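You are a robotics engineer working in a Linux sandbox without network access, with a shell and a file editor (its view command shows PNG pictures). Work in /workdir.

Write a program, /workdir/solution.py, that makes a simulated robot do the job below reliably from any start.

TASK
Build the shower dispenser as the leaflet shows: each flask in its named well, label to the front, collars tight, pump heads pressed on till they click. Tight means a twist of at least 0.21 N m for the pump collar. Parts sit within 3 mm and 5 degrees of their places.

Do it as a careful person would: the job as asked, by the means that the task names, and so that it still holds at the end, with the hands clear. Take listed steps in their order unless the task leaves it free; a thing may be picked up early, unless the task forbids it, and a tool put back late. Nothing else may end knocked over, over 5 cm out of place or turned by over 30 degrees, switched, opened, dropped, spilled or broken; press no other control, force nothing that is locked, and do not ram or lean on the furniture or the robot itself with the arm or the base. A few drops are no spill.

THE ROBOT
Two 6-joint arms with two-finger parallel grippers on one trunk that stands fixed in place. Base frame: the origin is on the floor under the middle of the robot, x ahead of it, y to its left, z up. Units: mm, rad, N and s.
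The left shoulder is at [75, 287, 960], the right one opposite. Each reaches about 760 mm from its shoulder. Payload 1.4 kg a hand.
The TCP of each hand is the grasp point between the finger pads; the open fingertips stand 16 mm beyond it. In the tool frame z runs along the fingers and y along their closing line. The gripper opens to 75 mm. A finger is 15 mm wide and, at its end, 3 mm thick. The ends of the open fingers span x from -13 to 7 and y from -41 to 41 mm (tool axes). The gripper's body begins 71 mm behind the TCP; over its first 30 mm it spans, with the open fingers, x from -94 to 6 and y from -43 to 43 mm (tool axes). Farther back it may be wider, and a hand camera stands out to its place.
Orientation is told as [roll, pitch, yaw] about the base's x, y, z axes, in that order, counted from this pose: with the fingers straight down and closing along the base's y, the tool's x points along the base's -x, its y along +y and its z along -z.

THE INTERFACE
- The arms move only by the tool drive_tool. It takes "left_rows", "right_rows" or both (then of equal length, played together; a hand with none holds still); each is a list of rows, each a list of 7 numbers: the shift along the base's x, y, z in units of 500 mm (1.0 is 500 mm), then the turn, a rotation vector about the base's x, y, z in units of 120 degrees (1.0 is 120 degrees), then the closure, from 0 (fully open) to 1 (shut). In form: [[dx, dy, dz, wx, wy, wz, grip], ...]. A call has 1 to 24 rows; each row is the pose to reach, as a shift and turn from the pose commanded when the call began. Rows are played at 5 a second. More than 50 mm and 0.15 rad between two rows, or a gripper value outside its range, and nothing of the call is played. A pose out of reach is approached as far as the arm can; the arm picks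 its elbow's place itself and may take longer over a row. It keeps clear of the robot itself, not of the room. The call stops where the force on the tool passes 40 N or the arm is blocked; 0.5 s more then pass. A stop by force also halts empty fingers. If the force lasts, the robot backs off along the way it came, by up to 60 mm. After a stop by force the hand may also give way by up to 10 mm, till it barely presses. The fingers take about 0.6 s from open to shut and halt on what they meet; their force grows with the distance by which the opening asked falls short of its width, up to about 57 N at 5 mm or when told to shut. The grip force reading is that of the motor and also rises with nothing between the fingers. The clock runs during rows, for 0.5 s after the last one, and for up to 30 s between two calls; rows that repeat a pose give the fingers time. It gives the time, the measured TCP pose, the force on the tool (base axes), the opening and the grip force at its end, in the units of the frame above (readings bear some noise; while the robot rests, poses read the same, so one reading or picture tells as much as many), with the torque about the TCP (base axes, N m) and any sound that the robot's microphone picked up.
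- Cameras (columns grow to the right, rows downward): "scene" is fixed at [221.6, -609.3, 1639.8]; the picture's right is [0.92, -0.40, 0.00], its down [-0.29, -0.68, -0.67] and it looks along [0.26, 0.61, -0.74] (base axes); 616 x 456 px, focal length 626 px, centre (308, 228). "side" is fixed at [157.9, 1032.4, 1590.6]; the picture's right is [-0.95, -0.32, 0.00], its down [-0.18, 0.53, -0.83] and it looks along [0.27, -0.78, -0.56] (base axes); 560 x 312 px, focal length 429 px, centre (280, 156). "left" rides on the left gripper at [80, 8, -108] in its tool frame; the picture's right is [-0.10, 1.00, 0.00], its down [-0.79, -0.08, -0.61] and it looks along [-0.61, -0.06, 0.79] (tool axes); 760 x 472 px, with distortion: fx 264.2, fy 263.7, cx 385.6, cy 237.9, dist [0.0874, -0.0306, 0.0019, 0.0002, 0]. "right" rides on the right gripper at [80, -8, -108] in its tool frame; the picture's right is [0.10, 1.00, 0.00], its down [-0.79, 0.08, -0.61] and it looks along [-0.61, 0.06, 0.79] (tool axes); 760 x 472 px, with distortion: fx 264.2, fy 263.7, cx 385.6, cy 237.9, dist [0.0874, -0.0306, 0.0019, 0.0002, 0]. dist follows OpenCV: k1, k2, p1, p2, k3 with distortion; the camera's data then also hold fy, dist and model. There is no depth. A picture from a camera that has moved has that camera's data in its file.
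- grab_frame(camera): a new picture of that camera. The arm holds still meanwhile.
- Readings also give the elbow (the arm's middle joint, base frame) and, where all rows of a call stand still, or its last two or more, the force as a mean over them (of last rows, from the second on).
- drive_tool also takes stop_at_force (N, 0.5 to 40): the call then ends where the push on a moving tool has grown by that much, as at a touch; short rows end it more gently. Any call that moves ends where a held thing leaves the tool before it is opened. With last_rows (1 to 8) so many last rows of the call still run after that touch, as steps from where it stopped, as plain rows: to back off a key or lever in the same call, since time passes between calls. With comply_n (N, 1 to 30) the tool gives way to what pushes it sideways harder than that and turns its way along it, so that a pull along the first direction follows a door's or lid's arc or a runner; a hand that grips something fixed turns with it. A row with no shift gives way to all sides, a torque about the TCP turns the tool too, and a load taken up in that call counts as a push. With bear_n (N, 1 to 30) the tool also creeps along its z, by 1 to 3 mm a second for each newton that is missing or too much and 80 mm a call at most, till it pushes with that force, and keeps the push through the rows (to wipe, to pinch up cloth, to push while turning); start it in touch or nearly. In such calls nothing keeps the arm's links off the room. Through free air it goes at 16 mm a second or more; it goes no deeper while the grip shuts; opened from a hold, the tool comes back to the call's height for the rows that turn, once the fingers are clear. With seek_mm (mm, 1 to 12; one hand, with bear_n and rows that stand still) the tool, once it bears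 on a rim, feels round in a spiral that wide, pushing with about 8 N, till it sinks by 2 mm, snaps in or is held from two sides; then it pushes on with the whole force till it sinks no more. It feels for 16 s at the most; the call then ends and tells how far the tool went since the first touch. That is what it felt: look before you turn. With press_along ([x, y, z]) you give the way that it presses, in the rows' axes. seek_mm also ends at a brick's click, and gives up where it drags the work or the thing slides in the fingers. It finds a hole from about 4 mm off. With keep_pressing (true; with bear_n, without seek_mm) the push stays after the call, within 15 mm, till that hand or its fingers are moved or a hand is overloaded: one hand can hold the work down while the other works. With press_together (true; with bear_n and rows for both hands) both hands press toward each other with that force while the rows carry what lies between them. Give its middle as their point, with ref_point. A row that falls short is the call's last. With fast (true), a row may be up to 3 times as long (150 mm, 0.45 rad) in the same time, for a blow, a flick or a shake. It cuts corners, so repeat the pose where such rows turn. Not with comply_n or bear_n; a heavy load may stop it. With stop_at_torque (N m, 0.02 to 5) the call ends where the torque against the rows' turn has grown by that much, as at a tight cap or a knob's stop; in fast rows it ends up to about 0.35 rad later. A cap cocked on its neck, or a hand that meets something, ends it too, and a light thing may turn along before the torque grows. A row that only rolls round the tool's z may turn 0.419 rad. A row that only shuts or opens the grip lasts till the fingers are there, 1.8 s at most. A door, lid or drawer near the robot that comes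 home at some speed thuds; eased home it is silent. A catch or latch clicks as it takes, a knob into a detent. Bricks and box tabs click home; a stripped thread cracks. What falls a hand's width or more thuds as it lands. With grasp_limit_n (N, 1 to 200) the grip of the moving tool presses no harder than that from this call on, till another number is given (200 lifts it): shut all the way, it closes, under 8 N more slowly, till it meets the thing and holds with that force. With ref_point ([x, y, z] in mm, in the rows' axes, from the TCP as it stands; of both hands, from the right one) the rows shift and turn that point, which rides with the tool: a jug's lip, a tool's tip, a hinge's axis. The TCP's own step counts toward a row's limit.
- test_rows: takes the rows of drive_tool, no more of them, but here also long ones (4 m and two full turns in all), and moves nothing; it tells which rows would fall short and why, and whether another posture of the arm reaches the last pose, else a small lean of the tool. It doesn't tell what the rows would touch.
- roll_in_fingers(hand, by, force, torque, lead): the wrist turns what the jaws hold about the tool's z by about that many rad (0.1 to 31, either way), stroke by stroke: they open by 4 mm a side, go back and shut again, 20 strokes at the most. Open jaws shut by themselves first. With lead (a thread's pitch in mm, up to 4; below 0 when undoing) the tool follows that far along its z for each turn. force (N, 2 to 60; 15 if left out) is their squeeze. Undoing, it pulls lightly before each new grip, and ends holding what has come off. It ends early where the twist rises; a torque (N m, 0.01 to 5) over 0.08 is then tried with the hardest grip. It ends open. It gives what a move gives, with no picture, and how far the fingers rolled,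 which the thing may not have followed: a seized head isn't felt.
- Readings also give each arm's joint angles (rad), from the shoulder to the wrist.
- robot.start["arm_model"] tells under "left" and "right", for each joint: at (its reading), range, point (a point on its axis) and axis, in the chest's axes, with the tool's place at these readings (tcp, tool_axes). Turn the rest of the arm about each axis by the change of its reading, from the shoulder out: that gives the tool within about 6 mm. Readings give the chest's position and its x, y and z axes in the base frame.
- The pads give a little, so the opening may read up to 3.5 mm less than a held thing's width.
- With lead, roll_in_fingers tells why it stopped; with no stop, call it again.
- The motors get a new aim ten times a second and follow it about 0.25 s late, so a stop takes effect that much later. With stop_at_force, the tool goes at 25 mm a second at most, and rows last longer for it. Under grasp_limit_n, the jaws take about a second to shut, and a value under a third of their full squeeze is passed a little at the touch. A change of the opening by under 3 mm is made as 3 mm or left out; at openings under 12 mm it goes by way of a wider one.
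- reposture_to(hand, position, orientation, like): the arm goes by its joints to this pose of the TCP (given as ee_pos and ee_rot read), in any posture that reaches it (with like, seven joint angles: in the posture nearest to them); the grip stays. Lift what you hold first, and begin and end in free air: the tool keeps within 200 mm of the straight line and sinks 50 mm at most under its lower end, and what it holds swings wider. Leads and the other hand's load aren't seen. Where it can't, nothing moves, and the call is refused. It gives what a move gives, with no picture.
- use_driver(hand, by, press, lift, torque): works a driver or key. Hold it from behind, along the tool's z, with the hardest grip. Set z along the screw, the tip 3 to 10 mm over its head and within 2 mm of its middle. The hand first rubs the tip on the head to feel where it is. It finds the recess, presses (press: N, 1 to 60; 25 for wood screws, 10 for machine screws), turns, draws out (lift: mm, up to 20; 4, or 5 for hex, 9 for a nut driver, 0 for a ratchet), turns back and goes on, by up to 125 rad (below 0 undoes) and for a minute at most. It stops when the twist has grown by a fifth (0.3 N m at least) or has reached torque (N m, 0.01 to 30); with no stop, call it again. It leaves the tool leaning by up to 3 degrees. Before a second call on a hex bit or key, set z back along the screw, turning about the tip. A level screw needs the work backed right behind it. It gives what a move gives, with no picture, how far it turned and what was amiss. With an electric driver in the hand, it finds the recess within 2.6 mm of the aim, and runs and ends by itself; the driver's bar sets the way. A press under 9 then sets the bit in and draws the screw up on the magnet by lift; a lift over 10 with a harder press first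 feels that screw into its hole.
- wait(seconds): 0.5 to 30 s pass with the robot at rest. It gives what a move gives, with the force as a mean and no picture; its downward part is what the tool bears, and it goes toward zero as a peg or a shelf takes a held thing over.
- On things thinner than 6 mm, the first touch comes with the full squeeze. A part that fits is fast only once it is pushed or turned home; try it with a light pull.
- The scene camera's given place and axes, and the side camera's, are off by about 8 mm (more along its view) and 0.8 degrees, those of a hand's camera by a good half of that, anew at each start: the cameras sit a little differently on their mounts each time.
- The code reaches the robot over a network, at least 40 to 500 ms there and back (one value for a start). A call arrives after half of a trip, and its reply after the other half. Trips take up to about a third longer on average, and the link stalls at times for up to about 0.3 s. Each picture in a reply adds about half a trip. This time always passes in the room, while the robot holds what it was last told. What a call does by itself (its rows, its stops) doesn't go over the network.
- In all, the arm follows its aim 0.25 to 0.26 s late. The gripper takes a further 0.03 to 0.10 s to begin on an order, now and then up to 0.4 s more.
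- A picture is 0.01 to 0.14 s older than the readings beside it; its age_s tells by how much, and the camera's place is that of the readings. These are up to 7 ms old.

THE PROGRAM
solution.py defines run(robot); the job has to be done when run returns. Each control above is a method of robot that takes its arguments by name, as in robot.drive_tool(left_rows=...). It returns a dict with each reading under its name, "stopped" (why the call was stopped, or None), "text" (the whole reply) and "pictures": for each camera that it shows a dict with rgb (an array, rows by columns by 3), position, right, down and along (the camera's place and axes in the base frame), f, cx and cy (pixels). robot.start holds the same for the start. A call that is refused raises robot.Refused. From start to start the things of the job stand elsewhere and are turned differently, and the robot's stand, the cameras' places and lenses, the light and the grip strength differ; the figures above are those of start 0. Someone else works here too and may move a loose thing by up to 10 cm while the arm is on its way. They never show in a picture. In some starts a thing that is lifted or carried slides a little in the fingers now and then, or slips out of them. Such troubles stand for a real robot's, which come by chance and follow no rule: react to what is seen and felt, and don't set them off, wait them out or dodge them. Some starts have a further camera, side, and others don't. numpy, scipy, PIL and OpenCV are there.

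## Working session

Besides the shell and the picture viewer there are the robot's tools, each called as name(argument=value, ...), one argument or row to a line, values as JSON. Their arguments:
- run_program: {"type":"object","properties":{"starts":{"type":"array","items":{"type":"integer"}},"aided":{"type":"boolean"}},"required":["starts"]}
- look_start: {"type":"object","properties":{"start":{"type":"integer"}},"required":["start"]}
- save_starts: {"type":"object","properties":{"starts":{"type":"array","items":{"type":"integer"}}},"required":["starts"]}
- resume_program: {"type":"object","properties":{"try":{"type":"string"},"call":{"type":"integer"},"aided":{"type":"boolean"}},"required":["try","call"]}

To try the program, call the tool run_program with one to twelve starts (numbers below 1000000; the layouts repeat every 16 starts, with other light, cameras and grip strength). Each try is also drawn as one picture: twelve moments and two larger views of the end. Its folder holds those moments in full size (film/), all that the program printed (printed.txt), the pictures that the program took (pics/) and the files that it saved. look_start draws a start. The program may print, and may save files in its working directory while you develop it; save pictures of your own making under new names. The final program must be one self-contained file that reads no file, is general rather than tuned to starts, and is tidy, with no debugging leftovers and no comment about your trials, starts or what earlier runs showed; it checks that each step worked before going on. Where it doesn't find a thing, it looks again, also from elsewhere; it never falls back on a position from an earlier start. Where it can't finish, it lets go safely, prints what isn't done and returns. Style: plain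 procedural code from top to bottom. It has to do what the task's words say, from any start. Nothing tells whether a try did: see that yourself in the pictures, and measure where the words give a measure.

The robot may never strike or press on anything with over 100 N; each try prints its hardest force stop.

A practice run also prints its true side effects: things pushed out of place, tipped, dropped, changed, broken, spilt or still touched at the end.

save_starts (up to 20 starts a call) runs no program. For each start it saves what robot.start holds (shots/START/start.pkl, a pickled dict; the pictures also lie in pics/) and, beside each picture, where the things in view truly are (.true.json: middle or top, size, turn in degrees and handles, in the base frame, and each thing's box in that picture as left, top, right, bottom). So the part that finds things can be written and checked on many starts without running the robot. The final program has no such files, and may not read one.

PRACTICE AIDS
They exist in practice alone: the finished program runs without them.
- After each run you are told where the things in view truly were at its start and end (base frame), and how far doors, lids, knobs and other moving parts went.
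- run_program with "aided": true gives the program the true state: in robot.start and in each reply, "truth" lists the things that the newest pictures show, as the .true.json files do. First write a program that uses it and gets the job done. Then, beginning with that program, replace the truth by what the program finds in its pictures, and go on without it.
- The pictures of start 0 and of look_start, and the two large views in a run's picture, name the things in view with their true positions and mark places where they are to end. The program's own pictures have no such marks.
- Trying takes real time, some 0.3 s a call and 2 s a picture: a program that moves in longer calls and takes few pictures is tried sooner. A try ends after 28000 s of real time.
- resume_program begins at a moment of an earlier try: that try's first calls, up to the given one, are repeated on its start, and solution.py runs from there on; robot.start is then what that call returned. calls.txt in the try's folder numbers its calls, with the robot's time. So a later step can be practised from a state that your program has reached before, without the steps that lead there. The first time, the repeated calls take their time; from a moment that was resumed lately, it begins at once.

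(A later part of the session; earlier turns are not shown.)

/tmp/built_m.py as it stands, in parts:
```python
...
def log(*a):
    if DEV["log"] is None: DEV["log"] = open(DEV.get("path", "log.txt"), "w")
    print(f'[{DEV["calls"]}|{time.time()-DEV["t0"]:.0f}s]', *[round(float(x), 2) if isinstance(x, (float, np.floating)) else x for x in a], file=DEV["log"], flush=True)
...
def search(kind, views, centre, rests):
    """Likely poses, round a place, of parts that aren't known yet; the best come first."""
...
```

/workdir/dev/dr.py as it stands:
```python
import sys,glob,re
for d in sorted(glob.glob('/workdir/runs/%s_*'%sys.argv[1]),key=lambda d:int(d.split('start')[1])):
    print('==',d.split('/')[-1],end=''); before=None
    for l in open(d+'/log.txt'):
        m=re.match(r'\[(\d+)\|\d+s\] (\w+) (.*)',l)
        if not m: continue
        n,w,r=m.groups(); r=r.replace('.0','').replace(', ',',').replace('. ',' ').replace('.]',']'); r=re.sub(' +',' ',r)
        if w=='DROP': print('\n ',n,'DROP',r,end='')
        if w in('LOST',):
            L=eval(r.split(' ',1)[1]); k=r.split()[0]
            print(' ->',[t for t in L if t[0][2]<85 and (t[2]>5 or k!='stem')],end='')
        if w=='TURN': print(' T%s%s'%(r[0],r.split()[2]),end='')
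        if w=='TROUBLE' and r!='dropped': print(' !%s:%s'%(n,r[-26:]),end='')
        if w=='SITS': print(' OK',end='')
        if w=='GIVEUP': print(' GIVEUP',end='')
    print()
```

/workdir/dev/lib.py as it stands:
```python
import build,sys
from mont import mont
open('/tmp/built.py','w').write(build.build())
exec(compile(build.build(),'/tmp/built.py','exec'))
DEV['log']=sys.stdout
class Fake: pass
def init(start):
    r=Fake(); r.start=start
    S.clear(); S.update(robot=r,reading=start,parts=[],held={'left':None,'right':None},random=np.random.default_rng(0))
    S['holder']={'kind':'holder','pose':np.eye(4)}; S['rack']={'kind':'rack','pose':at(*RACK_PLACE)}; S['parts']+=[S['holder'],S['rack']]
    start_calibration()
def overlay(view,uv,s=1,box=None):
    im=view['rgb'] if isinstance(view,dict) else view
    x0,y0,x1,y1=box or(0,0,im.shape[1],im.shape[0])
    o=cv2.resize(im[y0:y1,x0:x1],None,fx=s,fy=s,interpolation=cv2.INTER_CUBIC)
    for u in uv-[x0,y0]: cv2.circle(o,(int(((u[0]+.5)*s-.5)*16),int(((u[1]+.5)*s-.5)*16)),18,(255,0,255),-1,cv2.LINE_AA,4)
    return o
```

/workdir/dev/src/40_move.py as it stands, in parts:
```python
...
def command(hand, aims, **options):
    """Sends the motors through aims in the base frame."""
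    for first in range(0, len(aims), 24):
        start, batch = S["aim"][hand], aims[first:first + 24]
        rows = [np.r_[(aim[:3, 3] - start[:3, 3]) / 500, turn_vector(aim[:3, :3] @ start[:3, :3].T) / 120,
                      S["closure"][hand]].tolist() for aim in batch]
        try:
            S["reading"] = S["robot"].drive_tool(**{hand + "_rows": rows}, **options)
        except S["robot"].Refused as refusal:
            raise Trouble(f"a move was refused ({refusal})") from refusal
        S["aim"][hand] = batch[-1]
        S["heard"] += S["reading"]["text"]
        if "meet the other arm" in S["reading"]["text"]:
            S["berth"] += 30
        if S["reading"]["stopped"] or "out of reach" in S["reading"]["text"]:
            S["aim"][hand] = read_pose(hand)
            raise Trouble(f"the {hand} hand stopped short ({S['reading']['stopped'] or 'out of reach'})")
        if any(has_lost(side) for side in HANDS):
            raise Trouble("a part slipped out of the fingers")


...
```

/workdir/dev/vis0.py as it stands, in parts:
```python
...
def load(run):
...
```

```bash
cd /workdir && cat dev/x4.py | head -40; grep -vE " cal | fit#" runs/009_start9/log.txt | sed -n 8,200p | grep -E "Tz|\(\[" | sed -E 's/^\[([0-9]+)\|[0-9]+s\] +//; s/at \[[^]]*\]//; s/ +/ /g' | cut -c1-110 | paste - - | cut -c1-175 | head -64
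```

```text
def fit_in(part, seat_of, target, stages):
    kind=part['kind']; hand=HANDLING[kind]['hand']; other=OTHER[hand]; up=HANDLING[kind]['depth']+HOVER
    for k in range(2):
        take,leave=choose_grip(hand,part,seat_of())
        try: pick_up(hand,part,take); break
        except Trouble as e:
            log('TROUBLE',e); S['parts']=parts_but([part]); watch(hand,part['pose'][:3,3]+[0,0,20],10,45,260)
            new=search(kind,[look(hand),*fixed_views()],part['pose'][:2,3],125,1)[0]; part['pose']=new['pose']; S['parts'][-1]=part
    def goal_of():
        seat=seat_of()
        if kind in ROUND: seat=seat@at(0,0,0,yaw_of(leave@part['pose'])-yaw_of(seat))
        return seat@inv(part['pose'])
    goal=goal_of()
    watch(other,seat_of()[:3,3]+UP*(up+(20 if kind in('flask','stem') else -10)),yaw_of(goal)+80*-HANDS[other],25,220,[goal,raised(goal,up),goal@at(0,0,-60)])
    travel(hand,raised(goal,up+4))
    for k in range(3):
        views=[look(hand),look(other)]
        if target: refit(target,views,[1,1,.3,1,1,1])
        refit(part,views,in_fingers(part,3))
        goal=goal_of()
        if max(apart(tool_pose(hand),raised(goal,up+4)))<5: break
        settle(hand,raised(goal,up+4),2)
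    settle(hand,raised(goal,up-3),1.5)
    log('left',lower(hand,goal,stages))
    bear(hand,[tool_pose(hand)],(0,0,-2,0,0,0))
    views=[look(hand),look(other)]
    refit(part,views,in_fingers(part,3)); log('TRUE',true_parts(kind))
    return hand,other

def tc(word):
    return [t for t in true_parts(word) if abs(t[0][1])<130]
def run(robot):
    robot=Spy(robot)
    try:
        restore(robot,'/workdir/runs/008_start9/cp_157.pkl'); u=S['unit']['conditioner']; c=u['collar']
        hand,lean,first,last='left',30,30,-90; other=OTHER[hand]
        centre=np.array([-40.2,0,111.]); look(hand)
        G=lambda h:at(*centre)@grip_pose('collar',h,lean)
        def stroke(first,last,force,n):
            settle(hand,G(first),1.5); set_jaws(hand,0,force); y0=tc('collar')[0][1]
l 6 az -59.6 ln 29.3 lag [ 1.5 -0.8 0.5 0.3] F [-3.7, 1.7, 0.2] Tz 0.04 w 33.1 10 	[([-41.0, 2.0, 123.0], 62.0, 1)] 0.0
l 6 az -89.8 ln 29.2 lag [ 1.8 -1.4 0.8 0.1] F [4.0, -1.5, -0.7] Tz 0.03 w 33.1 10 	[([-40.0, 1.0, 123.0], 32.0, 1)] 0.0
l 1 az -89.8 ln 29.0 lag [ 0.3 -1.1 -0. 0. ] F [-5.3, 2.6, 0.4] Tz -0.01 w 33.1 10 	l 1 az -89.9 ln 29.0 lag [ 0.3 -1. 0.3 -0.1] F [-0.6, 1.4, 0.0] Tz 0.0 w 42.8 0 
l 19 az 29.8 ln 30.0 lag [ 0.4 -0.1 0.7 -0.2] F [-3.4, 3.1, -0.5] Tz -0.03 w 42.8 0 	l 1 az 29.7 ln 30.0 lag [ 0.6 0.4 -0.2 -0.3] F [2.7, -1.8, 1.8] Tz -0.02 w 32.8 9 
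mid 10 [([-40.0, 0.0, 121.0], 32.0, 0)] [([-40.0, 0.0, 67.0], -2.0, 0)] [([-42.0, 0.0, 20.0], 0.0, 0)]	l 5 az 1.0 ln 29.4 lag [ 1.1 -0.4 1.3 1. ] F [3.7, -2.7, 1.6] Tz 0.12 w 
[([-40.0, 0.0, 121.0], 13.0, 0)] 0.0	l 6 az -29.0 ln 29.4 lag [ 0.3 -0.2 0.7 1. ] F [2.3, -2.1, 1.3] Tz 0.16 w 33.5 8 
[([-39.0, -1.0, 121.0], 13.0, 1)] 0.0	l 6 az -58.9 ln 29.2 lag [0.3 0.6 0.8 1. ] F [-2.2, 0.7, 0.5] Tz 0.17 w 33.8 9 
[([-40.0, 0.0, 121.0], 13.0, 0)] 0.0	l 6 az -88.8 ln 29.1 lag [1.4 0.6 0.4 1.2] F [-1.9, 1.3, 0.5] Tz 0.21 w 33.5 12 
[([-40.0, 0.0, 122.0], 13.0, 0)] 0.0	l 1 az -88.6 ln 28.9 lag [ 0.5 -0.5 0.4 0.2] F [3.1, -1.6, 1.0] Tz -0.01 w 33.1 12 
l 1 az -88.7 ln 29.1 lag [ 0.8 -1.3 1.2 0.1] F [1.3, 0.3, -0.3] Tz 0.0 w 43.2 0 	l 19 az 29.9 ln 29.9 lag [ 0.6 -1.6 0.8 -0.1] F [-3.1, 2.8, -0.6] Tz -0.03 w 43.2 0 
l 6 az -9.9 ln 29.9 lag [-0.1 -1. -0.8 0.1] F [1.4, -1.6, 0.3] Tz 0.01 w 43.2 0 	l 1 az -9.9 ln 30.1 lag [ 0.8 -0.4 -1.2 0.2] F [0.3, 0.5, -0.7] Tz 0.02 w 43.2 0 
l 1 az -10.1 ln 30.1 lag [ 1.5 -0.8 0.7 -0. ] F [-1.3, 1.3, 0.2] Tz -0.01 w 33.5 10 	mid 15 [([-40.0, -1.0, 121.0], 14.0, 1)] [([-40.0, 0.0, 67.0], -2.0, 1)] [([-42.0, 0.0, 20
l 1 az -15.7 ln 29.9 lag [ 2.5 -0.7 2.9 0.4] F [1.4, -1.0, 3.6] Tz 0.11 w 33.1 10 	[([-39.0, 0.0, 121.0], 13.0, 0)] 0.0
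l 2 az -20.6 ln 29.3 lag [1.9 0.6 2.5 1.4] F [-0.1, 0.5, 4.5] Tz 0.19 w 32.8 14 	[([-39.0, 0.0, 121.0], 13.0, 0)] 0.0
l 2 az -26.6 ln 29.4 lag [ 1.6 -0.2 1.8 1.4] F [-4.5, 2.3, 1.6] Tz 0.28 w 33.1 15 	[([-40.0, 0.0, 121.0], 13.0, 0)] 0.0
l 2 az -33.0 ln 29.5 lag [ 1.7 -0.4 1.7 1. ] F [-0.2, 0.9, -0.3] Tz 0.15 w 33.1 16 	[([-40.0, 0.0, 121.0], 13.0, 0)] 0.0
l 2 az -39.4 ln 29.8 lag [ 2.8 -1.9 2. 0.6] F [1.9, -0.4, 1.3] Tz 0.07 w 32.8 14 	[([-40.0, 0.0, 121.0], 13.0, 0)] 0.0
l 1 az -39.3 ln 29.6 lag [ 0.1 -0.8 0.6 0.1] F [-3.2, 2.3, 0.0] Tz -0.04 w 32.8 14 	l 1 az -39.3 ln 29.8 lag [ 0.4 -1.3 1.4 0.1] F [-1.3, 2.1, -0.3] Tz -0.01 w 42.8 0 
l 5 az -10.1 ln 30.1 lag [ 1.2 -1.1 1.3 -0.1] F [-0.6, -0.3, -0.1] Tz -0.04 w 42.8 0 	l 5 az -10.1 ln 30.0 lag [ 1.4 -1.3 -0.8 -0.1] F [0.9, -0.9, -0.2] Tz -0.01 w 42.8 0 
l 11 az -18.4 ln 30.3 lag [ 2.6 -0.2 0.4 0.4] F [0.5, 0.3, -0.7] Tz 0.04 w 42.8 0 	r 8 az 29.7 ln 39.7 lag [ 0.7 -1.5 2.1 -0.2] F [-2.6, 0.1, -0.3] Tz -0.03 w 45.0 0 
r 1 az 29.8 ln 39.7 lag [ 1.3 -1.2 2.1 -0.1] F [-1.7, 0.8, 0.0] Tz -0.02 w 45.0 0 	r 4 az 30.3 ln 39.9 lag [-0.1 0.5 0.8 -0.1] F [-2.9, 0.6, 1.2] Tz 0.01 w 45.0 0 
r 1 az 30.1 ln 40.3 lag [-0.2 0.6 1.3 0.1] F [-1.3, -0.1, 0.3] Tz 0.03 w 45.0 0 	r 1 az 30.1 ln 40.3 lag [0.6 0.7 1. 0.1] F [-0.8, -0.4, 1.3] Tz 0.0 w 26.6 41 
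r 7 az 30.1 ln 40.2 lag [-0.1 0.5 -1.1 0. ] F [0.2, -0.7, -1.0] Tz 0.0 w 26.6 41 	l 7 az -50.2 ln 54.4 lag [ 1.4 -1.1 -0.9 0. ] F [-1.6, 0.2, -1.2] Tz -0.04 w 42.8 0 
l 1 az -50.0 ln 54.6 lag [ 1.9 -1. -0.6 0.2] F [0.4, -0.7, -1.2] Tz 0.02 w 74.9 0 	r 15 az 30.4 ln 40.3 lag [-1.5 -0. 0.5 0.3] F [2.3, 1.4, 0.4] Tz -0.06 w 26.6 41 
r 1 az 30.5 ln 39.7 lag [-1.9 -0.9 0.2 -0. ] F [-0.3, 1.3, 0.7] Tz -0.03 w 26.6 41 	r 2 az 30.9 ln 39.2 lag [-1. -0.5 1.6 0. ] F [1.1, 0.7, 1.8] Tz -0.01 w 26.6 40 
r 1 az 30.8 ln 40.2 lag [ 0.5 1.2 3.7 -0. ] F [-2.7, -3.3, 1.8] Tz 0.0 w 26.6 41 	r 1 az 30.7 ln 40.3 lag [ 3.5 1.6 7.9 -0.2] F [0.0, -0.8, 6.1] Tz 0.0 w 26.6 41 
r 1 az 30.7 ln 40.3 lag [2.6 2. 5.3 0. ] F [2.0, 2.3, 2.6] Tz 0.01 w 26.6 41 	TRUE [([-83.0, -331.0, 14.0], -97.0, 0), ([-49.0, 0.0, 169.0], 0.0, 0), ([59.0, -321.0, 14.0], 0.
r 3 az 30.6 ln 40.3 lag [ 5.1 3.2 7.9 -0. ] F [2.2, 1.7, 3.8] Tz 0.02 w 26.6 41 	4 [([-51.0, -1.0, 169.0], 0.0, 0)] [([-40.0, -1.0, 95.0], 13.0, 0)] [([-40.0, -1.0, 67.0], -1.
r 4 az 30.7 ln 39.6 lag [12. 7.9 13.2 0. ] F [1.0, 0.5, 3.9] Tz 0.02 w 26.6 41 	8 [([-52.0, -2.0, 167.0], 0.0, 0)] [([-40.0, -1.0, 95.0], 13.0, 1)] [([-40.0, -1.0, 67.0], 0.0,
r 4 az 30.7 ln 39.3 lag [18.4 13.1 18.9 -0.1] F [2.3, 2.6, 7.6] Tz -0.01 w 26.6 40 	12 [([-53.0, -2.0, 166.0], 0.0, 1)] [([-41.0, -1.0, 95.0], 13.0, 1)] [([-40.0, -1.0, 67.0],
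r 4 az 30.9 ln 38.4 lag [24.2 18.8 23.8 0.1] F [0.3, 1.1, 8.0] Tz 0.02 w 26.6 40 	16 [([-53.0, -1.0, 165.0], 0.0, 1)] [([-41.0, -1.0, 95.0], 13.0, 1)] [([-41.0, -1.0, 67.0], 0
r 4 az 31.0 ln 38.4 lag [31.2 24.4 29.4 0.1] F [2.4, 2.8, 11.7] Tz 0.02 w 26.6 41 	20 [([-54.0, -1.0, 164.0], 0.0, 1)] [([-41.0, -1.0, 95.0], 13.0, 1)] [([-41.0, -1.0, 67.0], 
r 4 az 31.1 ln 38.0 lag [38.8 30.3 34. 0.1] F [3.1, 2.1, 15.3] Tz 0.04 w 26.6 41 	24 [([-54.0, -1.0, 164.0], 0.0, 1)] [([-42.0, -1.0, 95.0], 13.0, 1)] [([-41.0, -1.0, 67.0], 0
r 4 az 31.0 ln 37.7 lag [45.2 34.8 36.3 -0.1] F [3.3, 2.9, 14.6] Tz 0.01 w 26.6 41 	28 [([-55.0, -2.0, 162.0], 0.0, 1)] [([-42.0, -1.0, 95.0], 13.0, 1)] [([-42.0, -1.0, 67.0],
r 10 az 30.6 ln 40.3 lag [-0.9 1.1 -0.8 0. ] F [-1.0, -0.9, -1.9] Tz 0.01 w 26.6 41 	r 1 az 30.7 ln 40.3 lag [-0.1 0.1 -0.2 0.1] F [0.0, -0.5, -0.8] Tz 0.01 w 26.6 41 
r 1 az 30.7 ln 40.3 lag [-0.1 -0. -0.2 0.1] F [-0.2, -0.1, 0.8] Tz -0.02 w 39.6 0 	r 5 az 30.8 ln 40.4 lag [1.9 0.5 0.4 0.2] F [1.2, 0.3, 1.2] Tz 0.01 w 39.6 0 
[([-51.0, 0.0, 160.0], 0.0, 2)] [([-40.0, -1.0, 95.0], 13.0, 0)]	r 11 az 21.0 ln 29.7 lag [-0.7 0.7 -1.8 -0.1] F [-0.6, -0.5, -0.9] Tz -0.01 w 39.6 0 
l 16 az 9.8 ln 29.9 lag [-0.4 -0.9 0.9 0.1] F [-2.8, 1.6, -2.1] Tz -0.02 w 74.9 0 	l 1 az 9.8 ln 29.9 lag [ 0.1 -1.2 0.1 0.1] F [-1.8, 0.2, 0.1] Tz 0.02 w 44.6 0 
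l 4 az 10.1 ln 30.2 lag [ 0.7 -1.6 1.8 0.2] F [0.0, -0.4, 1.1] Tz 0.0 w 44.6 0 	l 1 az 9.9 ln 30.0 lag [ 0.3 -1.8 0.8 0. ] F [-2.6, 1.9, 0.2] Tz 0.01 w 44.6 0 
l 1 az 9.9 ln 30.1 lag [ 0.2 -1.8 0.4 0.1] F [0.6, -1.4, 2.3] Tz 0.0 w 32.8 18 	mid 20 [([-39.0, 0.0, 121.0], 15.0, 0)] [([-39.0, 0.0, 67.0], -1.0, 0)] [([-42.0, 0.0, 20.0], 0
l 1 az 7.0 ln 29.7 lag [ 0.9 -0.4 0.3 1. ] F [-3.2, 1.8, 0.1] Tz 0.21 w 32.8 17 	[([-40.0, 0.0, 121.0], 13.0, 0)] 0.0
l 1 az 3.9 ln 29.6 lag [ 0.3 -0.7 0.6 2. ] F [-4.1, 1.8, 0.4] Tz 0.37 w 32.8 19 	[([-40.0, 0.0, 121.0], 12.0, 0)] 0.0
l 1 az -0.3 ln 29.2 lag [ 0.4 -0.5 1.1 1.8] F [1.5, -2.1, 2.8] Tz 0.35 w 33.1 19 	[([-40.0, 0.0, 121.0], 12.0, 0)] 0.0
l 1 az -3.8 ln 29.1 lag [ 0.6 -0.9 0.8 2.2] F [0.7, -2.1, 0.8] Tz 0.31 w 33.1 20 	[([-40.0, 0.0, 121.0], 11.0, 0)] -1.0
l 2 az -8.3 ln 29.5 lag [ 0.8 -1.7 0.5 1.7] F [1.2, -2.2, 2.7] Tz 0.22 w 33.5 21 	[([-40.0, 0.0, 121.0], 11.0, 0)] -1.0
l 1 az -13.1 ln 29.8 lag [ 1.9 -2.6 0.8 1. ] F [1.5, -2.3, -0.3] Tz 0.12 w 33.1 19 	[([-40.0, 0.0, 121.0], 11.0, 0)] -1.0
l 1 az -12.8 ln 29.4 lag [ 0.2 -1. -0.2 0.3] F [-1.7, 1.4, 0.7] Tz -0.02 w 33.1 19 	l 1 az -12.9 ln 29.7 lag [-0.1 -1.4 -0.4 0.2] F [1.2, -0.4, 0.5] Tz 0.01 w 43.2 0 
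l 4 az 9.7 ln 30.0 lag [ 0.9 -0.8 1.3 -0.3] F [-1.0, 1.8, -0.5] Tz 0.0 w 43.2 0 	l 1 az 10.1 ln 29.9 lag [ 1.5 -0.4 1.7 -0.2] F [-1.5, 1.2, -0.6] Tz 0.01 w 43.2 0 
l 1 az 10.1 ln 30.0 lag [ 1.8 -0.2 1.2 -0.1] F [2.5, -1.9, 2.5] Tz -0.01 w 32.0 28 	mid 30 [([-40.0, 1.0, 121.0], 12.0, 1)] [([-40.0, 1.0, 67.0], -2.0, 1)] [([-42.0, 0.0, 20.0
l 1 az 7.9 ln 30.1 lag [3.2 0.3 1.9 1.9] F [2.8, -3.3, 1.8] Tz 0.42 w 32.0 28 	[([-40.0, 1.0, 121.0], 11.0, 1)] -1.0
l 1 az 4.1 ln 30.1 lag [ 3.4 -0.5 1.8 2.1] F [2.3, -2.7, 1.4] Tz 0.42 w 32.4 30 	[([-40.0, 1.0, 121.0], 10.0, 0)] -1.0
l 2 az 0.1 ln 30.0 lag [ 4.4 -1.5 1.9 2.1] F [1.7, -1.8, -0.4] Tz 0.44 w 32.8 31 	[([-40.0, 1.0, 121.0], 10.0, 0)] -1.0
l 2 az -3.2 ln 30.5 lag [ 4.9 -1.8 2.2 2.9] F [3.5, -3.7, 0.5] Tz 0.55 w 32.8 31 	[([-40.0, 1.0, 121.0], 9.0, 0)] -1.0
l 2 az -7.6 ln 30.4 lag [ 5.4 -2. 2.2 2.5] F [0.4, -0.8, 0.3] Tz 0.39 w 32.8 31 	[([-40.0, 1.0, 121.0], 8.0, 0)] -1.0
l 2 az -12.7 ln 30.9 lag [ 6.5 -4. 2.5 1.3] F [2.9, -1.4, 2.1] Tz 0.03 w 32.0 27 	[([-41.0, 0.0, 121.0], 8.0, 0)] -1.0
l 2 az -12.3 ln 31.2 lag [ 1.9 -1.1 1.2 0.5] F [0.5, -0.4, 0.1] Tz 0.11 w 29.9 29 	l 1 az -12.4 ln 31.1 lag [ 1.4 -1.8 1.6 0.3] F [-1.8, 1.1, 0.0] Tz 0.02 w 42.8 0 
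l 4 az 9.6 ln 29.9 lag [ 0.9 -2. 2. -0.3] F [-1.4, 1.6, -0.1] Tz -0.02 w 42.8 0 	l 1 az 10.4 ln 29.9 lag [ 0.6 -1.7 0.6 0.1] F [2.9, -2.7, 0.9] Tz -0.01 w 42.8 0 
l 1 az 10.0 ln 29.9 lag [ 1. -1.4 -0.2 0. ] F [-0.3, 0.1, -0.4] Tz 0.02 w 42.8 0 	l 1 az 10.0 ln 30.0 lag [ 0.4 -0.8 0.6 0.1] F [2.0, -0.6, 1.6] Tz 0.04 w 32.0 51 
mid 200 [([-40.0, 1.0, 121.0], 9.0, 1)] [([-40.0, 1.0, 67.0], -2.0, 1)] [([-42.0, 0.0, 20.0], -1.0, 0)]	l 1 az 8.0 ln 30.0 lag [ 1.6 -0.8 1.9 2.1] F [2.3, -2.5, 1.5] Tz 0.45 w
[([-40.0, 1.0, 121.0], 8.0, 0)] -1.0	l 2 az 5.5 ln 29.9 lag [ 2.3 -0.4 1.4 3.5] F [0.1, -2.2, 2.5] Tz 0.63 w 32.0 51 
[([-40.0, 1.0, 121.0], 7.0, 0)] -1.0	l 2 az 2.2 ln 30.0 lag [ 2.7 -0.8 1.5 4.2] F [1.2, -2.2, 2.7] Tz 0.74 w 32.0 52 
[([-40.0, 1.0, 121.0], 6.0, 0)] -1.0	l 2 az -2.0 ln 30.1 lag [ 3.5 -1. 1.5 4. ] F [1.9, -2.5, 1.8] Tz 0.69 w 32.4 51 
[([-40.0, 1.0, 121.0], 6.0, 0)] -1.0	l 2 az -6.0 ln 30.4 lag [ 4.6 -1.3 1.9 4.1] F [4.1, -3.4, 1.1] Tz 0.68 w 32.8 52 
[([-40.0, 1.0, 121.0], 5.0, 0)] -1.0	l 2 az -10.9 ln 30.3 lag [ 5.3 -2.1 1.6 3.1] F [0.3, -0.5, 0.1] Tz 0.35 w 32.8 51 
```

```bash
cd /workdir && cat > dev/t_tight.py <<'E'
import sys,glob,pickle,numpy as np
for d in sorted(glob.glob('/workdir/runs/%s_start*'%sys.argv[1])):
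    try: rec=pickle.load(open(d+'/rec.pkl','rb'))
    except Exception as e: print(d,e); continue
    hist={}
    for name,kw,r in rec:
        fl={t['name']:t for t in r.get('truth') or [] if 'flask' in t['name']}
        for t in r.get('truth') or []:
            if 'collar' in t['name'] and 871<t['centre'][2]<883.5:
                for n,f in fl.items():
                    if np.hypot(*np.subtract(t['centre'],f['centre'])[:2])<6: hist.setdefault(n,[]).append((t['centre'][2],t['yaw']-f['yaw']))
    out=[]
    for n,h in hist.items():
        top=[y for z,y in h if z>=881.6]
        first=np.median(top[:6]) if top else np.nan
        out.append('%s %.0f (z%.0f)'%(n[:4],(first-h[-1][1]+180)%360-180,h[-1][0]))
    print(d[-12:],out)
E
python dev/t_tight.py 015; python dev/t_tight.py 014
```

```text
/015_start18 ['sham 7 (z873)', 'cond 6 (z873)', 'show 5 (z873)']
/015_start20 ['sham 7 (z873)', 'cond 6 (z873)', 'show 6 (z873)']
/015_start21 ['sham 7 (z873)', 'cond 6 (z873)', 'show 7 (z873)']
/015_start26 ['sham 8 (z873)', 'cond 7 (z873)', 'show 7 (z873)']
/015_start29 ['sham 8 (z873)', 'cond 7 (z873)', 'show 8 (z873)']
/015_start31 ['sham 8 (z873)', 'cond 5 (z873)', 'show 6 (z873)']
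/015_start32 ['sham 6 (z873)', 'cond 7 (z873)', 'show 6 (z873)']
/015_start34 ['sham 7 (z873)', 'cond 6 (z873)', 'show 7 (z873)']
/015_start35 ['sham 7 (z873)', 'cond 7 (z873)', 'show 6 (z873)']
/015_start38 ['sham 5 (z873)', 'cond 7 (z873)', 'show 8 (z873)']
/015_start39 ['sham 7 (z873)', 'cond 7 (z873)', 'show 6 (z873)']
/015_start41 ['sham 7 (z873)', 'cond 6 (z873)', 'show 6 (z873)']
/014_start18 ['sham 5 (z873)', 'cond 6 (z873)', 'show 6 (z873)']
/014_start20 ['sham 7 (z873)', 'cond 6 (z873)', 'show 7 (z873)']
/014_start21 ['sham 7 (z873)', 'cond 5 (z873)', 'show 9 (z873)']
/014_start24 []
/014_start26 ['sham 5 (z873)', 'cond 6 (z873)', 'show 7 (z873)']
/014_start27 ['sham 7 (z873)', 'cond 8 (z873)', 'show 8 (z873)']
/014_start28 ['sham 6 (z873)', 'cond 6 (z873)', 'show 8 (z873)']
/014_start30 ['sham 7 (z873)', 'cond 7 (z873)', 'show 6 (z873)']
/014_start31 ['sham 8 (z873)', 'cond 5 (z873)', 'show 6 (z873)']
/014_start33 ['sham 7 (z873)', 'cond 6 (z873)', 'show 8 (z873)']
s/014_start4 ['sham 8 (z873)', 'cond 7 (z873)', 'show 8 (z873)']
s/014_start5 ['sham 8 (z873)', 'cond 8 (z873)', 'show 8 (z873)']
```

```bash
cd /workdir && grep -E "mid" runs/008_start9/log.txt | head -3 | cut -c1-200; python - <<'E'
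import pickle
rec=pickle.load(open('/workdir/runs/007_start9/rec.pkl','rb'))
for name,kw,r in rec[-12:]:
    print(name,[(t['name'][:9],t['centre'][2],t['yaw']) for t in r.get('truth') or [] if ('collar' in t['name'] and t['centre'][2]>860) or t['name'].startswith('cond')])
rec=pickle.load(open('/workdir/runs/009_start9/rec.pkl','rb'))
last=None
for name,kw,r in rec:
    a=[t['yaw'] for t in r.get('truth') or [] if ('collar' in t['name'] and t['centre'][2]>860) or t['name'].startswith('cond')]
    if abs(r.get('left_ft_torque',[0,0,0])[2])>0.14: print(a[1]-a[0],r['left_ft_torque'][2],end=' | ')
E
```

```text
[89|235s] mid [-40.38   0.71 117.42] [([-40.0, 0.0, 130.0], 18.0, 0)] [([-40.0, 1.0, 67.0], -1.0, 0)] [([-42.0, 0.0, 20.0], 0.0, 0)]
[99|281s] mid [-39.25  -0.18 118.13] [([-39.0, 0.0, 129.0], -100.0, 0)] [([-40.0, 0.0, 67.0], -2.0, 0)] [([-42.0, 0.0, 20.0], 0.0, 0)]
[107|326s] mid [-39.61   0.14 117.93] [([-40.0, 0.0, 128.0], 143.0, 0)] [([-40.0, 0.0, 67.0], -2.0, 0)] [([-42.0, 0.0, 20.0], 0.0, 0)]
drive_tool [('condition', 819.0, -91.0), ('pump coll', 906.0, -75.0)]
drive_tool [('condition', 819.0, -91.0), ('pump coll', 892.0, -73.0)]
drive_tool [('condition', 819.0, -91.0), ('pump coll', 889.0, -72.0)]
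drive_tool [('condition', 819.0, -91.0), ('pump coll', 888.0, -72.0)]
drive_tool [('condition', 819.0, -91.0), ('pump coll', 888.0, -72.0)]
grab_frame [('condition', 819.0, -91.0), ('pump coll', 888.0, -72.0)]
grab_frame [('condition', 819.0, -91.0), ('pump coll', 888.0, -72.0)]
drive_tool [('condition', 819.0, -91.0), ('pump coll', 888.0, -72.0)]
drive_tool [('condition', 819.0, -91.0), ('pump coll', 882.0, -71.0)]
drive_tool [('condition', 819.0, -91.0), ('pump coll', 882.0, -71.0)]
grab_frame [('condition', 819.0, -91.0), ('pump coll', 882.0, -71.0)]
grab_frame [('condition', 819.0, -91.0), ('pump coll', 882.0, -71.0)]
16.0 0.16 | 16.0 0.17 | 16.0 0.21 | 16.0 0.19 | 16.0 0.28 | 16.0 0.15 | 16.0 0.21 | 15.0 0.37 | 15.0 0.35 | 14.0 0.31 | 14.0 0.22 | 14.0 0.42 | 13.0 0.42 | 13.0 0.44 | 12.0 0.55 | 11.0 0.39 | 11.0 0.45 | 10.0 0.63 | 9.0 0.74 | 9.0 0.69 | 8.0 0.68 | 7.0 0.35 | 
```

```bash
cd /workdir && cat > dev/slips.py <<'E'
import sys,glob,pickle,re,numpy as np
for run in sys.argv[1:]:
  for d in sorted(glob.glob('/workdir/runs/%s_start*'%run)):
    L=open(d+'/log.txt').read().split('\n')
    for i,l in enumerate(L):
        if 'left the tool' in l and ' at [' in l:
            call=int(l[1:].split('|')[0]); rec=pickle.load(open(d+'/rec.pkl','rb'))
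            h='left' if 'left_rows' in rec[call][1] else 'right'
            k=call
            while not('grasp_limit_n' in rec[k][1] and h+'_rows' in rec[k][1]): k-=1
            rows=[len(rec[j][1][h+'_rows']) for j in range(k+1,call+1) if h+'_rows' in rec[j][1]]
            take=[x for x in L[:i] if 'TAKE' in x]
            print(d[-11:],take[-1].split('TAKE')[1] if take else '','#%d'%len(take),'rows',rows,re.search(r'row \d+',l)[0],'at',re.search(r'at (\[.*?\])',l)[1],'dt %.1f'%(rec[call][2]['clock']-rec[k][2]['clock']),'moved',(np.array(rec[call][2][h+'_ee_pos'])-rec[k][2][h+'_ee_pos']).round())
E
python dev/slips.py 011 012 013 014 015 019
```

```text
011_start10  collar right 75 30 #11 rows [19] row 8 at [-24.1  77.4 135.4] dt 4.1 moved [10. -8. -1.]
011_start10  collar right 75 30 #11 rows [19] row 9 at [-26.9  77.4 135.8] dt 3.9 moved [ 7. -8.  0.]
011_start10  collar right 75 30 #11 rows [18] row 9 at [-23.8  -9.  137.4] dt 4.6 moved [ 10. -10.   2.]
011_start14  collar right 90 30 #16 rows [18] row 7 at [-25.2  80.3 135.5] dt 3.4 moved [11. -7.  0.]
011_start14  collar right 90 30 #16 rows [19] row 6 at [-28.7  82.8 136.3] dt 2.6 moved [ 6. -3. -0.]
011_start14  collar right 90 30 #16 rows [18] row 4 at [-25.9  84.2 135.5] dt 3.0 moved [ 9. -1. -1.]
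011_start14  collar right 90 30 #16 rows [19] row 7 at [-26.1  81.1 135.3] dt 3.1 moved [ 9. -6.  0.]
011_start14  collar right 90 30 #16 rows [19] row 6 at [-27.5  82.6 134.6] dt 3.1 moved [ 9. -4.  2.]
011_start14  collar right 90 30 #16 rows [18] row 5 at [-25.4  83.6 135.1] dt 3.4 moved [10. -3.  0.]
011_start14  collar right 90 30 #16 rows [18] row 5 at [-26.7  82.7 136.1] dt 2.7 moved [ 8. -4.  1.]
011_start14  collar right 90 30 #16 rows [19] row 6 at [-24.8  83.3 135.5] dt 3.3 moved [10. -4.  1.]
011_start14  collar right 90 30 #16 rows [18] row 5 at [-24.8  83.2 134.3] dt 3.3 moved [10. -4. -3.]
011_start14  collar right 90 30 #16 rows [18] row 6 at [-27.4  81.7 134.6] dt 2.4 moved [ 9. -4.  0.]
011_start14  collar right 90 30 #16 rows [18] row 5 at [-25.1  83.3 135.5] dt 3.5 moved [10. -4.  0.]
011_start14  collar right 90 30 #16 rows [18] row 5 at [-26.   82.9 135.6] dt 3.4 moved [ 9. -3.  0.]
011_start14  collar right 90 30 #16 rows [18] row 5 at [-24.2  83.3 135.6] dt 3.5 moved [11. -3.  1.]
011_start14  collar right 90 30 #16 rows [19] row 7 at [-25.   81.8 135.7] dt 3.6 moved [11. -6.  2.]
011_start14  collar right 90 30 #16 rows [19] row 6 at [-27.5  82.2 135. ] dt 3.1 moved [ 8. -5.  2.]
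011_start14  collar right 90 30 #16 rows [19] row 6 at [-26.6  83.4 136.8] dt 3.5 moved [ 9. -4.  2.]
011_start14  collar right 90 30 #16 rows [19] row 6 at [-28.1  83.  134.2] dt 3.0 moved [ 7. -2. -2.]
011_start14  collar right 90 30 #16 rows [18] row 5 at [-24.7  82.8 135.5] dt 3.5 moved [11. -3. -0.]
011_start14  collar right 90 30 #16 rows [18] row 6 at [-23.7  80.6 135.3] dt 3.2 moved [12. -6.  2.]
011_start14  collar right 90 30 #16 rows [19] row 6 at [-26.5  82.2 135.1] dt 2.9 moved [10. -4.  2.]
011_start14  collar right 90 30 #16 rows [19] row 6 at [-25.6  83.5 135. ] dt 3.1 moved [10. -3.  0.]
011_start14  collar right 90 30 #16 rows [19] row 6 at [-26.7  81.2 136.5] dt 2.9 moved [10. -5.  3.]
011_start14  collar right 90 30 #16 rows [18] row 6 at [-23.4  80.  135.3] dt 3.5 moved [11. -6.  1.]
011_start14  collar right 90 30 #16 rows [18] row 4 at [-34.2 -69.9 137.3] dt 2.0 moved [8. 7. 0.]
/011_start4  collar right 15 55 #7 rows [7, 15] row 10 at [-136.3  -18.9  187.8] dt 7.5 moved [-56. 237. 168.]
012_start25  collar right 15 45 #10 rows [7] row 7 at [ -82.7 -256.3   71.4] dt 2.1 moved [ 1.  0. 50.]
/012_start5  collar right 15 55 #7 rows [7, 17] row 4 at [ -15.1 -257.7  191.4] dt 5.7 moved [  2.   1. 173.]
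014_start18  collar right 30 55 #7 rows [7] row 7 at [ -84.3 -258.6   69. ] dt 2.4 moved [ 1.  1. 50.]
014_start24  shower gel left -54 45 #1 rows [7, 19] row 4 at [-83.5 291.2 213.4] dt 6.8 moved [  2.   0. 139.]
014_start26  collar right 15 50 #8 rows [7, 17] row 7 at [ -78.5 -212.5  207.1] dt 6.6 moved [  6.  46. 188.]
015_start34  head right 30 50 #11 rows [7, 16] row 6 at [  -6.5 -265.3  172.9] dt 5.3 moved [ -2.  58. 150.]
015_start39  head right 15 30 #11 rows [7, 16] row 10 at [ -21.8 -149.6  198.4] dt 6.7 moved [-13. 178. 172.]
019_start37  head right 30 45 #11 rows [7, 16] row 6 at [  -1.2 -279.8  170.7] dt 5.7 moved [  3.  43. 145.]
019_start44  stem right 15 40 #6 rows [7] row 7 at [ -15.9 -192.6  169.1] dt 2.0 moved [-1. -1. 48.]
019_start45  collar right 15 40 #8 rows [7, 17] row 7 at [ -19.3 -212.6  206.7] dt 5.7 moved [  1.  45. 188.]
```

```bash
cd /workdir; dev/seg 018_start9 180 200 " cal | ink |lag|watch" | cut -c1-260; echo; dev/seg 018_start5 195 222 " cal | ink |watch" | cut -c1-200 | tail -22
```

```text
[180] fit#53 stem [62] dx [0 0.3 0.1 0.2 -0 0] -> [-74.5 -213.3 6.1 -43.7 -36.9 -139.9] 0.63
[182] fit#54 stem [63] dx [0 0 -0.6 -0 -0 -0] -> [-74.1 -212.9 6.1 -43.7 -36.9 -139.9] 0.6
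[187] fit#55 stem [64] dx [2.3 -0.5 -2 -0.3 0.3 0] -> [-18.4 -400.2 41.5 -28.1 -49.7 -119.5] 0.48
[189] stage 8 [-0.2 -0.5 9.8]
[190] stage -1 [0.5 0.9 -2.6]
[194] PUT [([-53,-458,-3],61,85),([-11,-190,66],0,0),([57,-191,66],0,0)]

[204] r 22 [-110.4 -374.1 178.3] -51.1 24.8 lag [0.3 -0.1 -1.2 0.4] F [1.2,-0.2,-1.2] Tz -0.01 w 27.3 0 
[205] r 1 [-110.7 -373.4 178.9] -51.5 25 lag [0.1 0.6 -0.6 0.1] F [-0.9,0.3,-0.6] Tz 0.02 w 75 0 
[207] r 7 [-153.4 -441.5 178.7] -6.7 25.1 lag [-0.5 0.8 -0.4 -0.3] F [0.9,0,0.3] Tz -0.02 w 75 0 
[209] r 8 [-129.8 -527.2 178.2] 43.6 24.7 lag [-0.2 0.2 -0.7 -0.3] F [-2,1.5,0.6] Tz 0 w 75 0 
[210] search stem [(-50,-458,-2,-89,83,0.49),(-50,-458,-2,-89,84,0.48),(38,-360,1,-180,88,0.32),(43,-360,-2,0,91,0.29),(43,-360,-1,0,91,0.29),(102,-290,8,-96,84,0.29)]
[210] fit#113 stem [85,86,87,88,89] dx [0.4 0.2 0.1 0.1 -0.2 -0.1] -> [-49.7 -394.6 -9.8 0 -56.9 -89.6] 0.48
[210] grip right shampoo stem 31.82
[210] TAKE stem right -90 14
[211] r 21 [-52.3 -519.5 61.6] -89 13.3 lag [0.7 -0.3 0.6 0.4] F [-0.6,1.3,-0.2] Tz 0.04 w 75 0 
[212] r 1 [-52.3 -519.7 61.3] -89.2 13.4 lag [0.7 -0.5 0.3 0.2] F [0.3,0.4,0.5] Tz -0.01 w 30.2 0 
[213] fit#114 stem [90] dx [-0.2 -4.4 0.5 -0.7 0 0.1] -> [-54.1 -395.1 -9.8 0.7 -56.9 -88.9] 0.59
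[214] r 4 [-54.6 -509.6 20.8] -88.9 13.7 lag [-0.4 -0.2 1.4 0.2] F [0.5,-0.7,0.3] Tz -0.01 w 30.2 0 
[215] fit#115 stem [91] dx [-0.3 -0 -2.7 -0.2 0 0] -> [-54.2 -392.4 -9.8 1 -56.9 -88.7] 0.6
[216] r 1 [-53.2 -505.5 11.1] -89 13.7 lag [-0.9 -0.4 0.5 -0.2] F [-1,0.5,1.5] Tz 0.01 w 30.2 0 
[217] r 1 [-52.9 -504.5 11] -88.9 13.4 lag [-0.5 0.5 0.4 -0.1] F [-1.9,-0.3,0.8] Tz 0 w 12 23 
[218] r 7 [-53.3 -504.4 59.7] -89 13.5 lag [-0.4 0.2 -1.3 -0.1] F [-0.5,-0.8,0.3] Tz -0.01 w 8 0 
[219] l 3 [-73.3 231.5 214.8] -14.1 55 lag [39.7 6.6 0.3 -15.6] F [3.1,0.2,-0.2] Tz -0.02 w 75 0 @1: LEFT-TOOL
[219] TROUBLE the left hand stopped short (@1: LEFT-TOOL)
[219] CHECKPOINT fit the shampoo stem call 219
[220] LOST stem [([-0.8,-40.3,41],7,127),([-55.8,-454.3,-3],85,84),([56.2,-190.2,66],0,0)]
[221] r 1 [-52.5 -505.3 59.7] -89 13.5 lag [-0.1 -0.2 -0.5 -0] F [-0.6,1,-0.3] Tz -0.01 w 0 36 
[222] r 1 [-52.5 -505.4 59.8] -89 13.5 lag [-0.1 -0.3 -0.4 -0] F [0,0.5,-0.5] Tz -0.01 w 14.9 0 
```

```bash
cd /workdir && python dev/dr.py 016 2>&1 | grep -E "DROP flask" | sed -E 's/slipped out of the fingers//' | cut -c1-230; cat dev/show.py dev/x_drop.py
```

```text
  27 DROP flask 6 20 [-59 213 221] !28: -> [([-86, 202, 59], 74, 0), ([29, 256, 59], 0, 0), ([-65, 270, 59], 0, 0)] OK
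  76 DROP flask 4 12 [ -6 130 130] !77: -> [([-86, 202, 59], 74, 0), ([-24, 142, 56], 0, 59), ([-39, -81, 67], 0, 0)] OK Tl1 !139:opped short (out of reach) !174:gripped so that it goes in GIVEUP
  26 DROP flask 5 20 [-57 247 224] !27: -> [([-82.7, 191.2, 59], 25, 0), ([47, 257.8, 59], -23, 0), ([-64.8, 307.9, 59], 0, 0)] OK
  75 DROP flask 4 12 [ 7 128 143] !76: -> [([-82.7, 191.2, 59], 25, 0), ([25.1, 197, 59], -18, 0), ([-39.2, -80.4, 67], 0, 0)] OK OK
  27 DROP flask 4 20 [-64 277 227] !28: -> [([-65.7, 200, 59], 0, 0), ([29.8, 255.6, 59], 0, 0), ([-67.2, 309.3, 59], 0, 0)] OK
  86 DROP flask 2 12 [ 13 193 136] !87: -> [([-65.7, 200, 59], 0, 0), ([25.9, 255.2, 59], 0, 0), ([-40.2, -79.8, 67], 0, 0)] OK OK
  26 DROP flask 11 21 [-51 65 205] !27: -> [([-63.9, 204, 60], 0, 4), ([30.8, 254.5, 59], 0, 0)] !79:lask is nowhere to be seen GIVEUP !120:lask is nowhere to be seen GIVEUP
  27 DROP flask 9 20 [-50 116 209] !28: -> [([-63, 200.3, 59], 0, 0), ([31.9, 254, 59], 0, 0), ([62.8, 107.9, 24], -87, 90)]
  50 DROP flask 3 13 [ 5 159 148] !51: -> [([-63, 200.3, 59], 0, 0), ([23, 228.3, 59], -1, 0), ([62.8, 107.9, 24], -87, 90)] OK OK Tl2 Tl1 OK
  26 DROP flask 9 19 [-48 96 208] !27: -> [([-81.3, 199.6, 59], 15, 0), ([20.7, 339, 24], 177, 90), ([49.2, 163, 24], -88, 90)]
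  49 DROP flask 2 8 [-59 140 143] !50: -> [([-79.1, 197.8, 59], 15, 0), ([20.7, 339, 24], 160, 90), ([49.2, 163, 24], -88, 90)] OK Tl4 Tl3 Tl1 OK !187:gripped so that it goes in GIVEUP
  26 DROP flask 5 21 [-56 244 228] !27: -> [([-65.5, 199.8, 59], 0, 0), ([29.7, 254.9, 59], 0, 0), ([-65.4, 311, 59], 0, 0)] OK
  90 DROP flask 3 12 [ 7 161 140] !91: -> [([-65.5, 199.8, 59], 1, 0), ([22.6, 237.5, 59], 1, 0), ([-39.9, -80.2, 67], 1, 0)] OK OK
  26 DROP flask 4 20 [-62 280 230] !27: -> [([-66, 198.9, 59], 0, 0), ([28.3, 254.6, 59], 0, 0), ([-65.8, 310.2, 59], 1, 0)] OK
  74 DROP flask 3 12 [ 6 160 140] !75: -> [([-66, 198.9, 59], 0, 0), ([18.8, 217.8, 59], -1, 0), ([-39.5, -80, 67], 1, 0)] OK OK
  26 DROP flask 7 18 [-68 121 210] !27: -> [([-64.1, 283.4, 24], -66, 90), ([31.9, 254, 59], 0, 0), ([-66.3, 193.4, 54], -2, 52)] Tl1 !83: does not get to its place
  104 DROP flask 3 10 [-41 167 141] !105: -> [([-4.3, 220.3, 34], -77, 90), ([142.2, 262.2, 20], 23, 98), ([-65.1, 169.4, 24], -62, 90)] Tr1 !129:is not between the fingers Tl1 !149: is no longer at its place Tr1 !168:is not betwe
  28 DROP flask 10 19 [-46 50 199] !29: -> [([-66.2, 199.2, 59], 0, 0), ([28.5, 255.4, 59], 0, 0)] OK
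  76 DROP flask 5 12 [-12 96 149] !77: -> [([-66.2, 199.2, 59], 0, 0), ([-0.3, 155.8, 59], 0, 0), ([-40.7, -81.7, 67], 0, 0)] OK OK
  26 DROP flask 1 20 [-59 311 205] !27: -> [([-65.6, 199.7, 59], 0, 0), ([29.4, 254.8, 59], 0, 0), ([-146, 214.9, 19], 90, 96)] OK
  74 DROP flask 3 12 [ 6 161 139] !75: -> [([-65.6, 199.7, 59], 0, 0), ([19.5, 218.3, 59], 4, 0), ([-40.3, -81, 67], 0, 0)] OK OK
  26 DROP flask 9 20 [-75 114 206] !27: -> [([-84.2, 193.2, 59], -95, 0), ([47.9, 241.6, 59], -125, 0), ([-213.9, 27.1, -728], -63, 90)] !79:lask is nowhere to be seen GIVEUP
  92 DROP flask 9 18 [-55 120 147] !93: -> [([-30.4, 206.8, 24], -100, 90), ([47.9, 241.6, 59], -125, 0)] Tl1 OK Tl2 Tl1 OK
from lib import *
import glob
def load_run(run):
    run=glob.glob('/workdir/runs/'+run)[0]
    fits,views=pickle.load(open(run+'/fits.pkl','rb'))
    def view(n):
        rgb=cv2.imread(run+'/p/%03d.webp'%n)[:,:,::-1].copy()
        return {**new_view(views[n]['camera'],{'rgb':rgb}),'arms':views[n].get('hands'),**views[n]}
    return fits,view
def use(f): S.update(parts=f['others'],held={'left':None,'right':None},random=np.random.default_rng(0))
def crop(v,kind,T,size=370,draw=True,pad=12):
    uv=marks_in_picture(v,T,seen_marks(kind,T,v))[0]
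    al=project(v,apply(T,np.vstack([p['points'] for p in SHAPES[kind]['pieces']])))
    al=np.clip(al,0,v['rgb'].shape[1::-1])
    c=(al.min(0)+al.max(0))/2; h=int((al.max(0)-al.min(0)).max()/2+pad)
    x0,y0=np.maximum((c-h).astype(int),0)
    o=overlay(v,uv if draw else uv[:0],size/(2*h),(x0,y0,x0+2*h,y0+2*h))
    return o[::-1,::-1].copy() if v['camera'] in HANDS else o
if __name__=='__main__':
    ims=[]; pad=int(os.environ.get('PAD',12))
    for a in sys.argv[1:]:
        run,ks=a.split(':'); fits,view=load_run(run)
        for k in ks.split(','):
            f=fits[int(k)]; use(f)
            for n in f['views']:
                o=crop(view(n),f['kind'],f['T'],pad=pad); cv2.putText(o,'%s #%s p%d %.2f'%(run,k,n,f['match']),(3,14),0,.5,(0,255,255)); ims.append(o)
    mont(ims,'/workdir/v/a.png',min(4,len(ims)))
# dev: opens the fingers in transit to practise the recovery
RND = np.random.default_rng()
DROPS = {"flask": 0, "stem": 2, "collar": 2, "head": 3}
_command, _set_in = command, set_in
def command(hand, aims, **options):
    if DEV.get("armed") and S["held"][hand] and len(aims) > 6:
        DEV["armed"] = False
        k = int(RND.integers(2, min(len(aims) - 3, 11))); start, batch = S["aim"][hand], aims[:k + 2]
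        w = 1 - (opening(hand) + 14) / 75
        rows = [np.r_[(aim[:3, 3] - start[:3, 3]) / 500, turn_vector(aim[:3, :3] @ start[:3, :3].T) / 120, 1.0 if i < k else w].tolist() for i, aim in enumerate(batch)]
        S["reading"] = S["robot"].drive_tool(**{hand + "_rows": rows}); S["aim"][hand] = batch[-1]
        log("DROP", S["held"][hand]["kind"], k, len(aims), tool_pose(hand)[:3, 3].round())
        _command(hand, [S["aim"][hand]]); _command(hand, [S["aim"][hand]] * 3)
        raise Trouble("dropped")
    _command(hand, aims, **options)
def set_in(hand, name):
    kind = S["held"][hand]["kind"]
    DEV["before"] = None
    if DROPS[kind]:
        DROPS[kind] -= 1; DEV["armed"] = True; DEV["before"] = [p["pose"][:3, 3] for p in loose(kind)]
    return _set_in(hand, name)
def screw_down(name): built(name, "collar")["fast"] = True
def missing(kind): return 3 - len(of_kind(kind))
_candidates = candidates
def candidates(name, kind):
    parts = _candidates(name, kind)
    if not DEV.get("before") or kind == "flask": return parts
    return [max(parts, key=lambda p: min(norm(p["pose"][:3, 3] - b) for b in DEV["before"]))]
def build():
    failures = 0
    while steps_left():
        checkpoint(steps_left()[0][0])
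        try:
            if failures:
                recover(failures)
            _, step, argument = steps_left()[0]
            step(argument)
            failures = 0
        except Trouble as trouble:
            log("TROUBLE", trouble)
            failures = 1 if "slipped" in str(trouble) else failures + 1
            if failures == 5 or "nowhere" in str(trouble) or "can be gripped" in str(trouble):
                kind = steps_left()[0][2]; log("GIVEUP", kind, true_parts(str(kind)))
                if kind not in ("stem", "collar"): raise
                free_hands(False); name = [n for n in WELL_Y if not built(n, kind)][-1]
                if not missing(kind): candidates(name, kind)[0]["well"] = "nowhere"
                WELL_Y.pop(name); failures = 0; DEV["before"] = None
                if len(WELL_Y) == 1: DROPS[kind] = 0
                if missing(kind): S["parts"].append({"kind": kind, "pose": at(900, 0), "well": "nowhere", "name": name})
```

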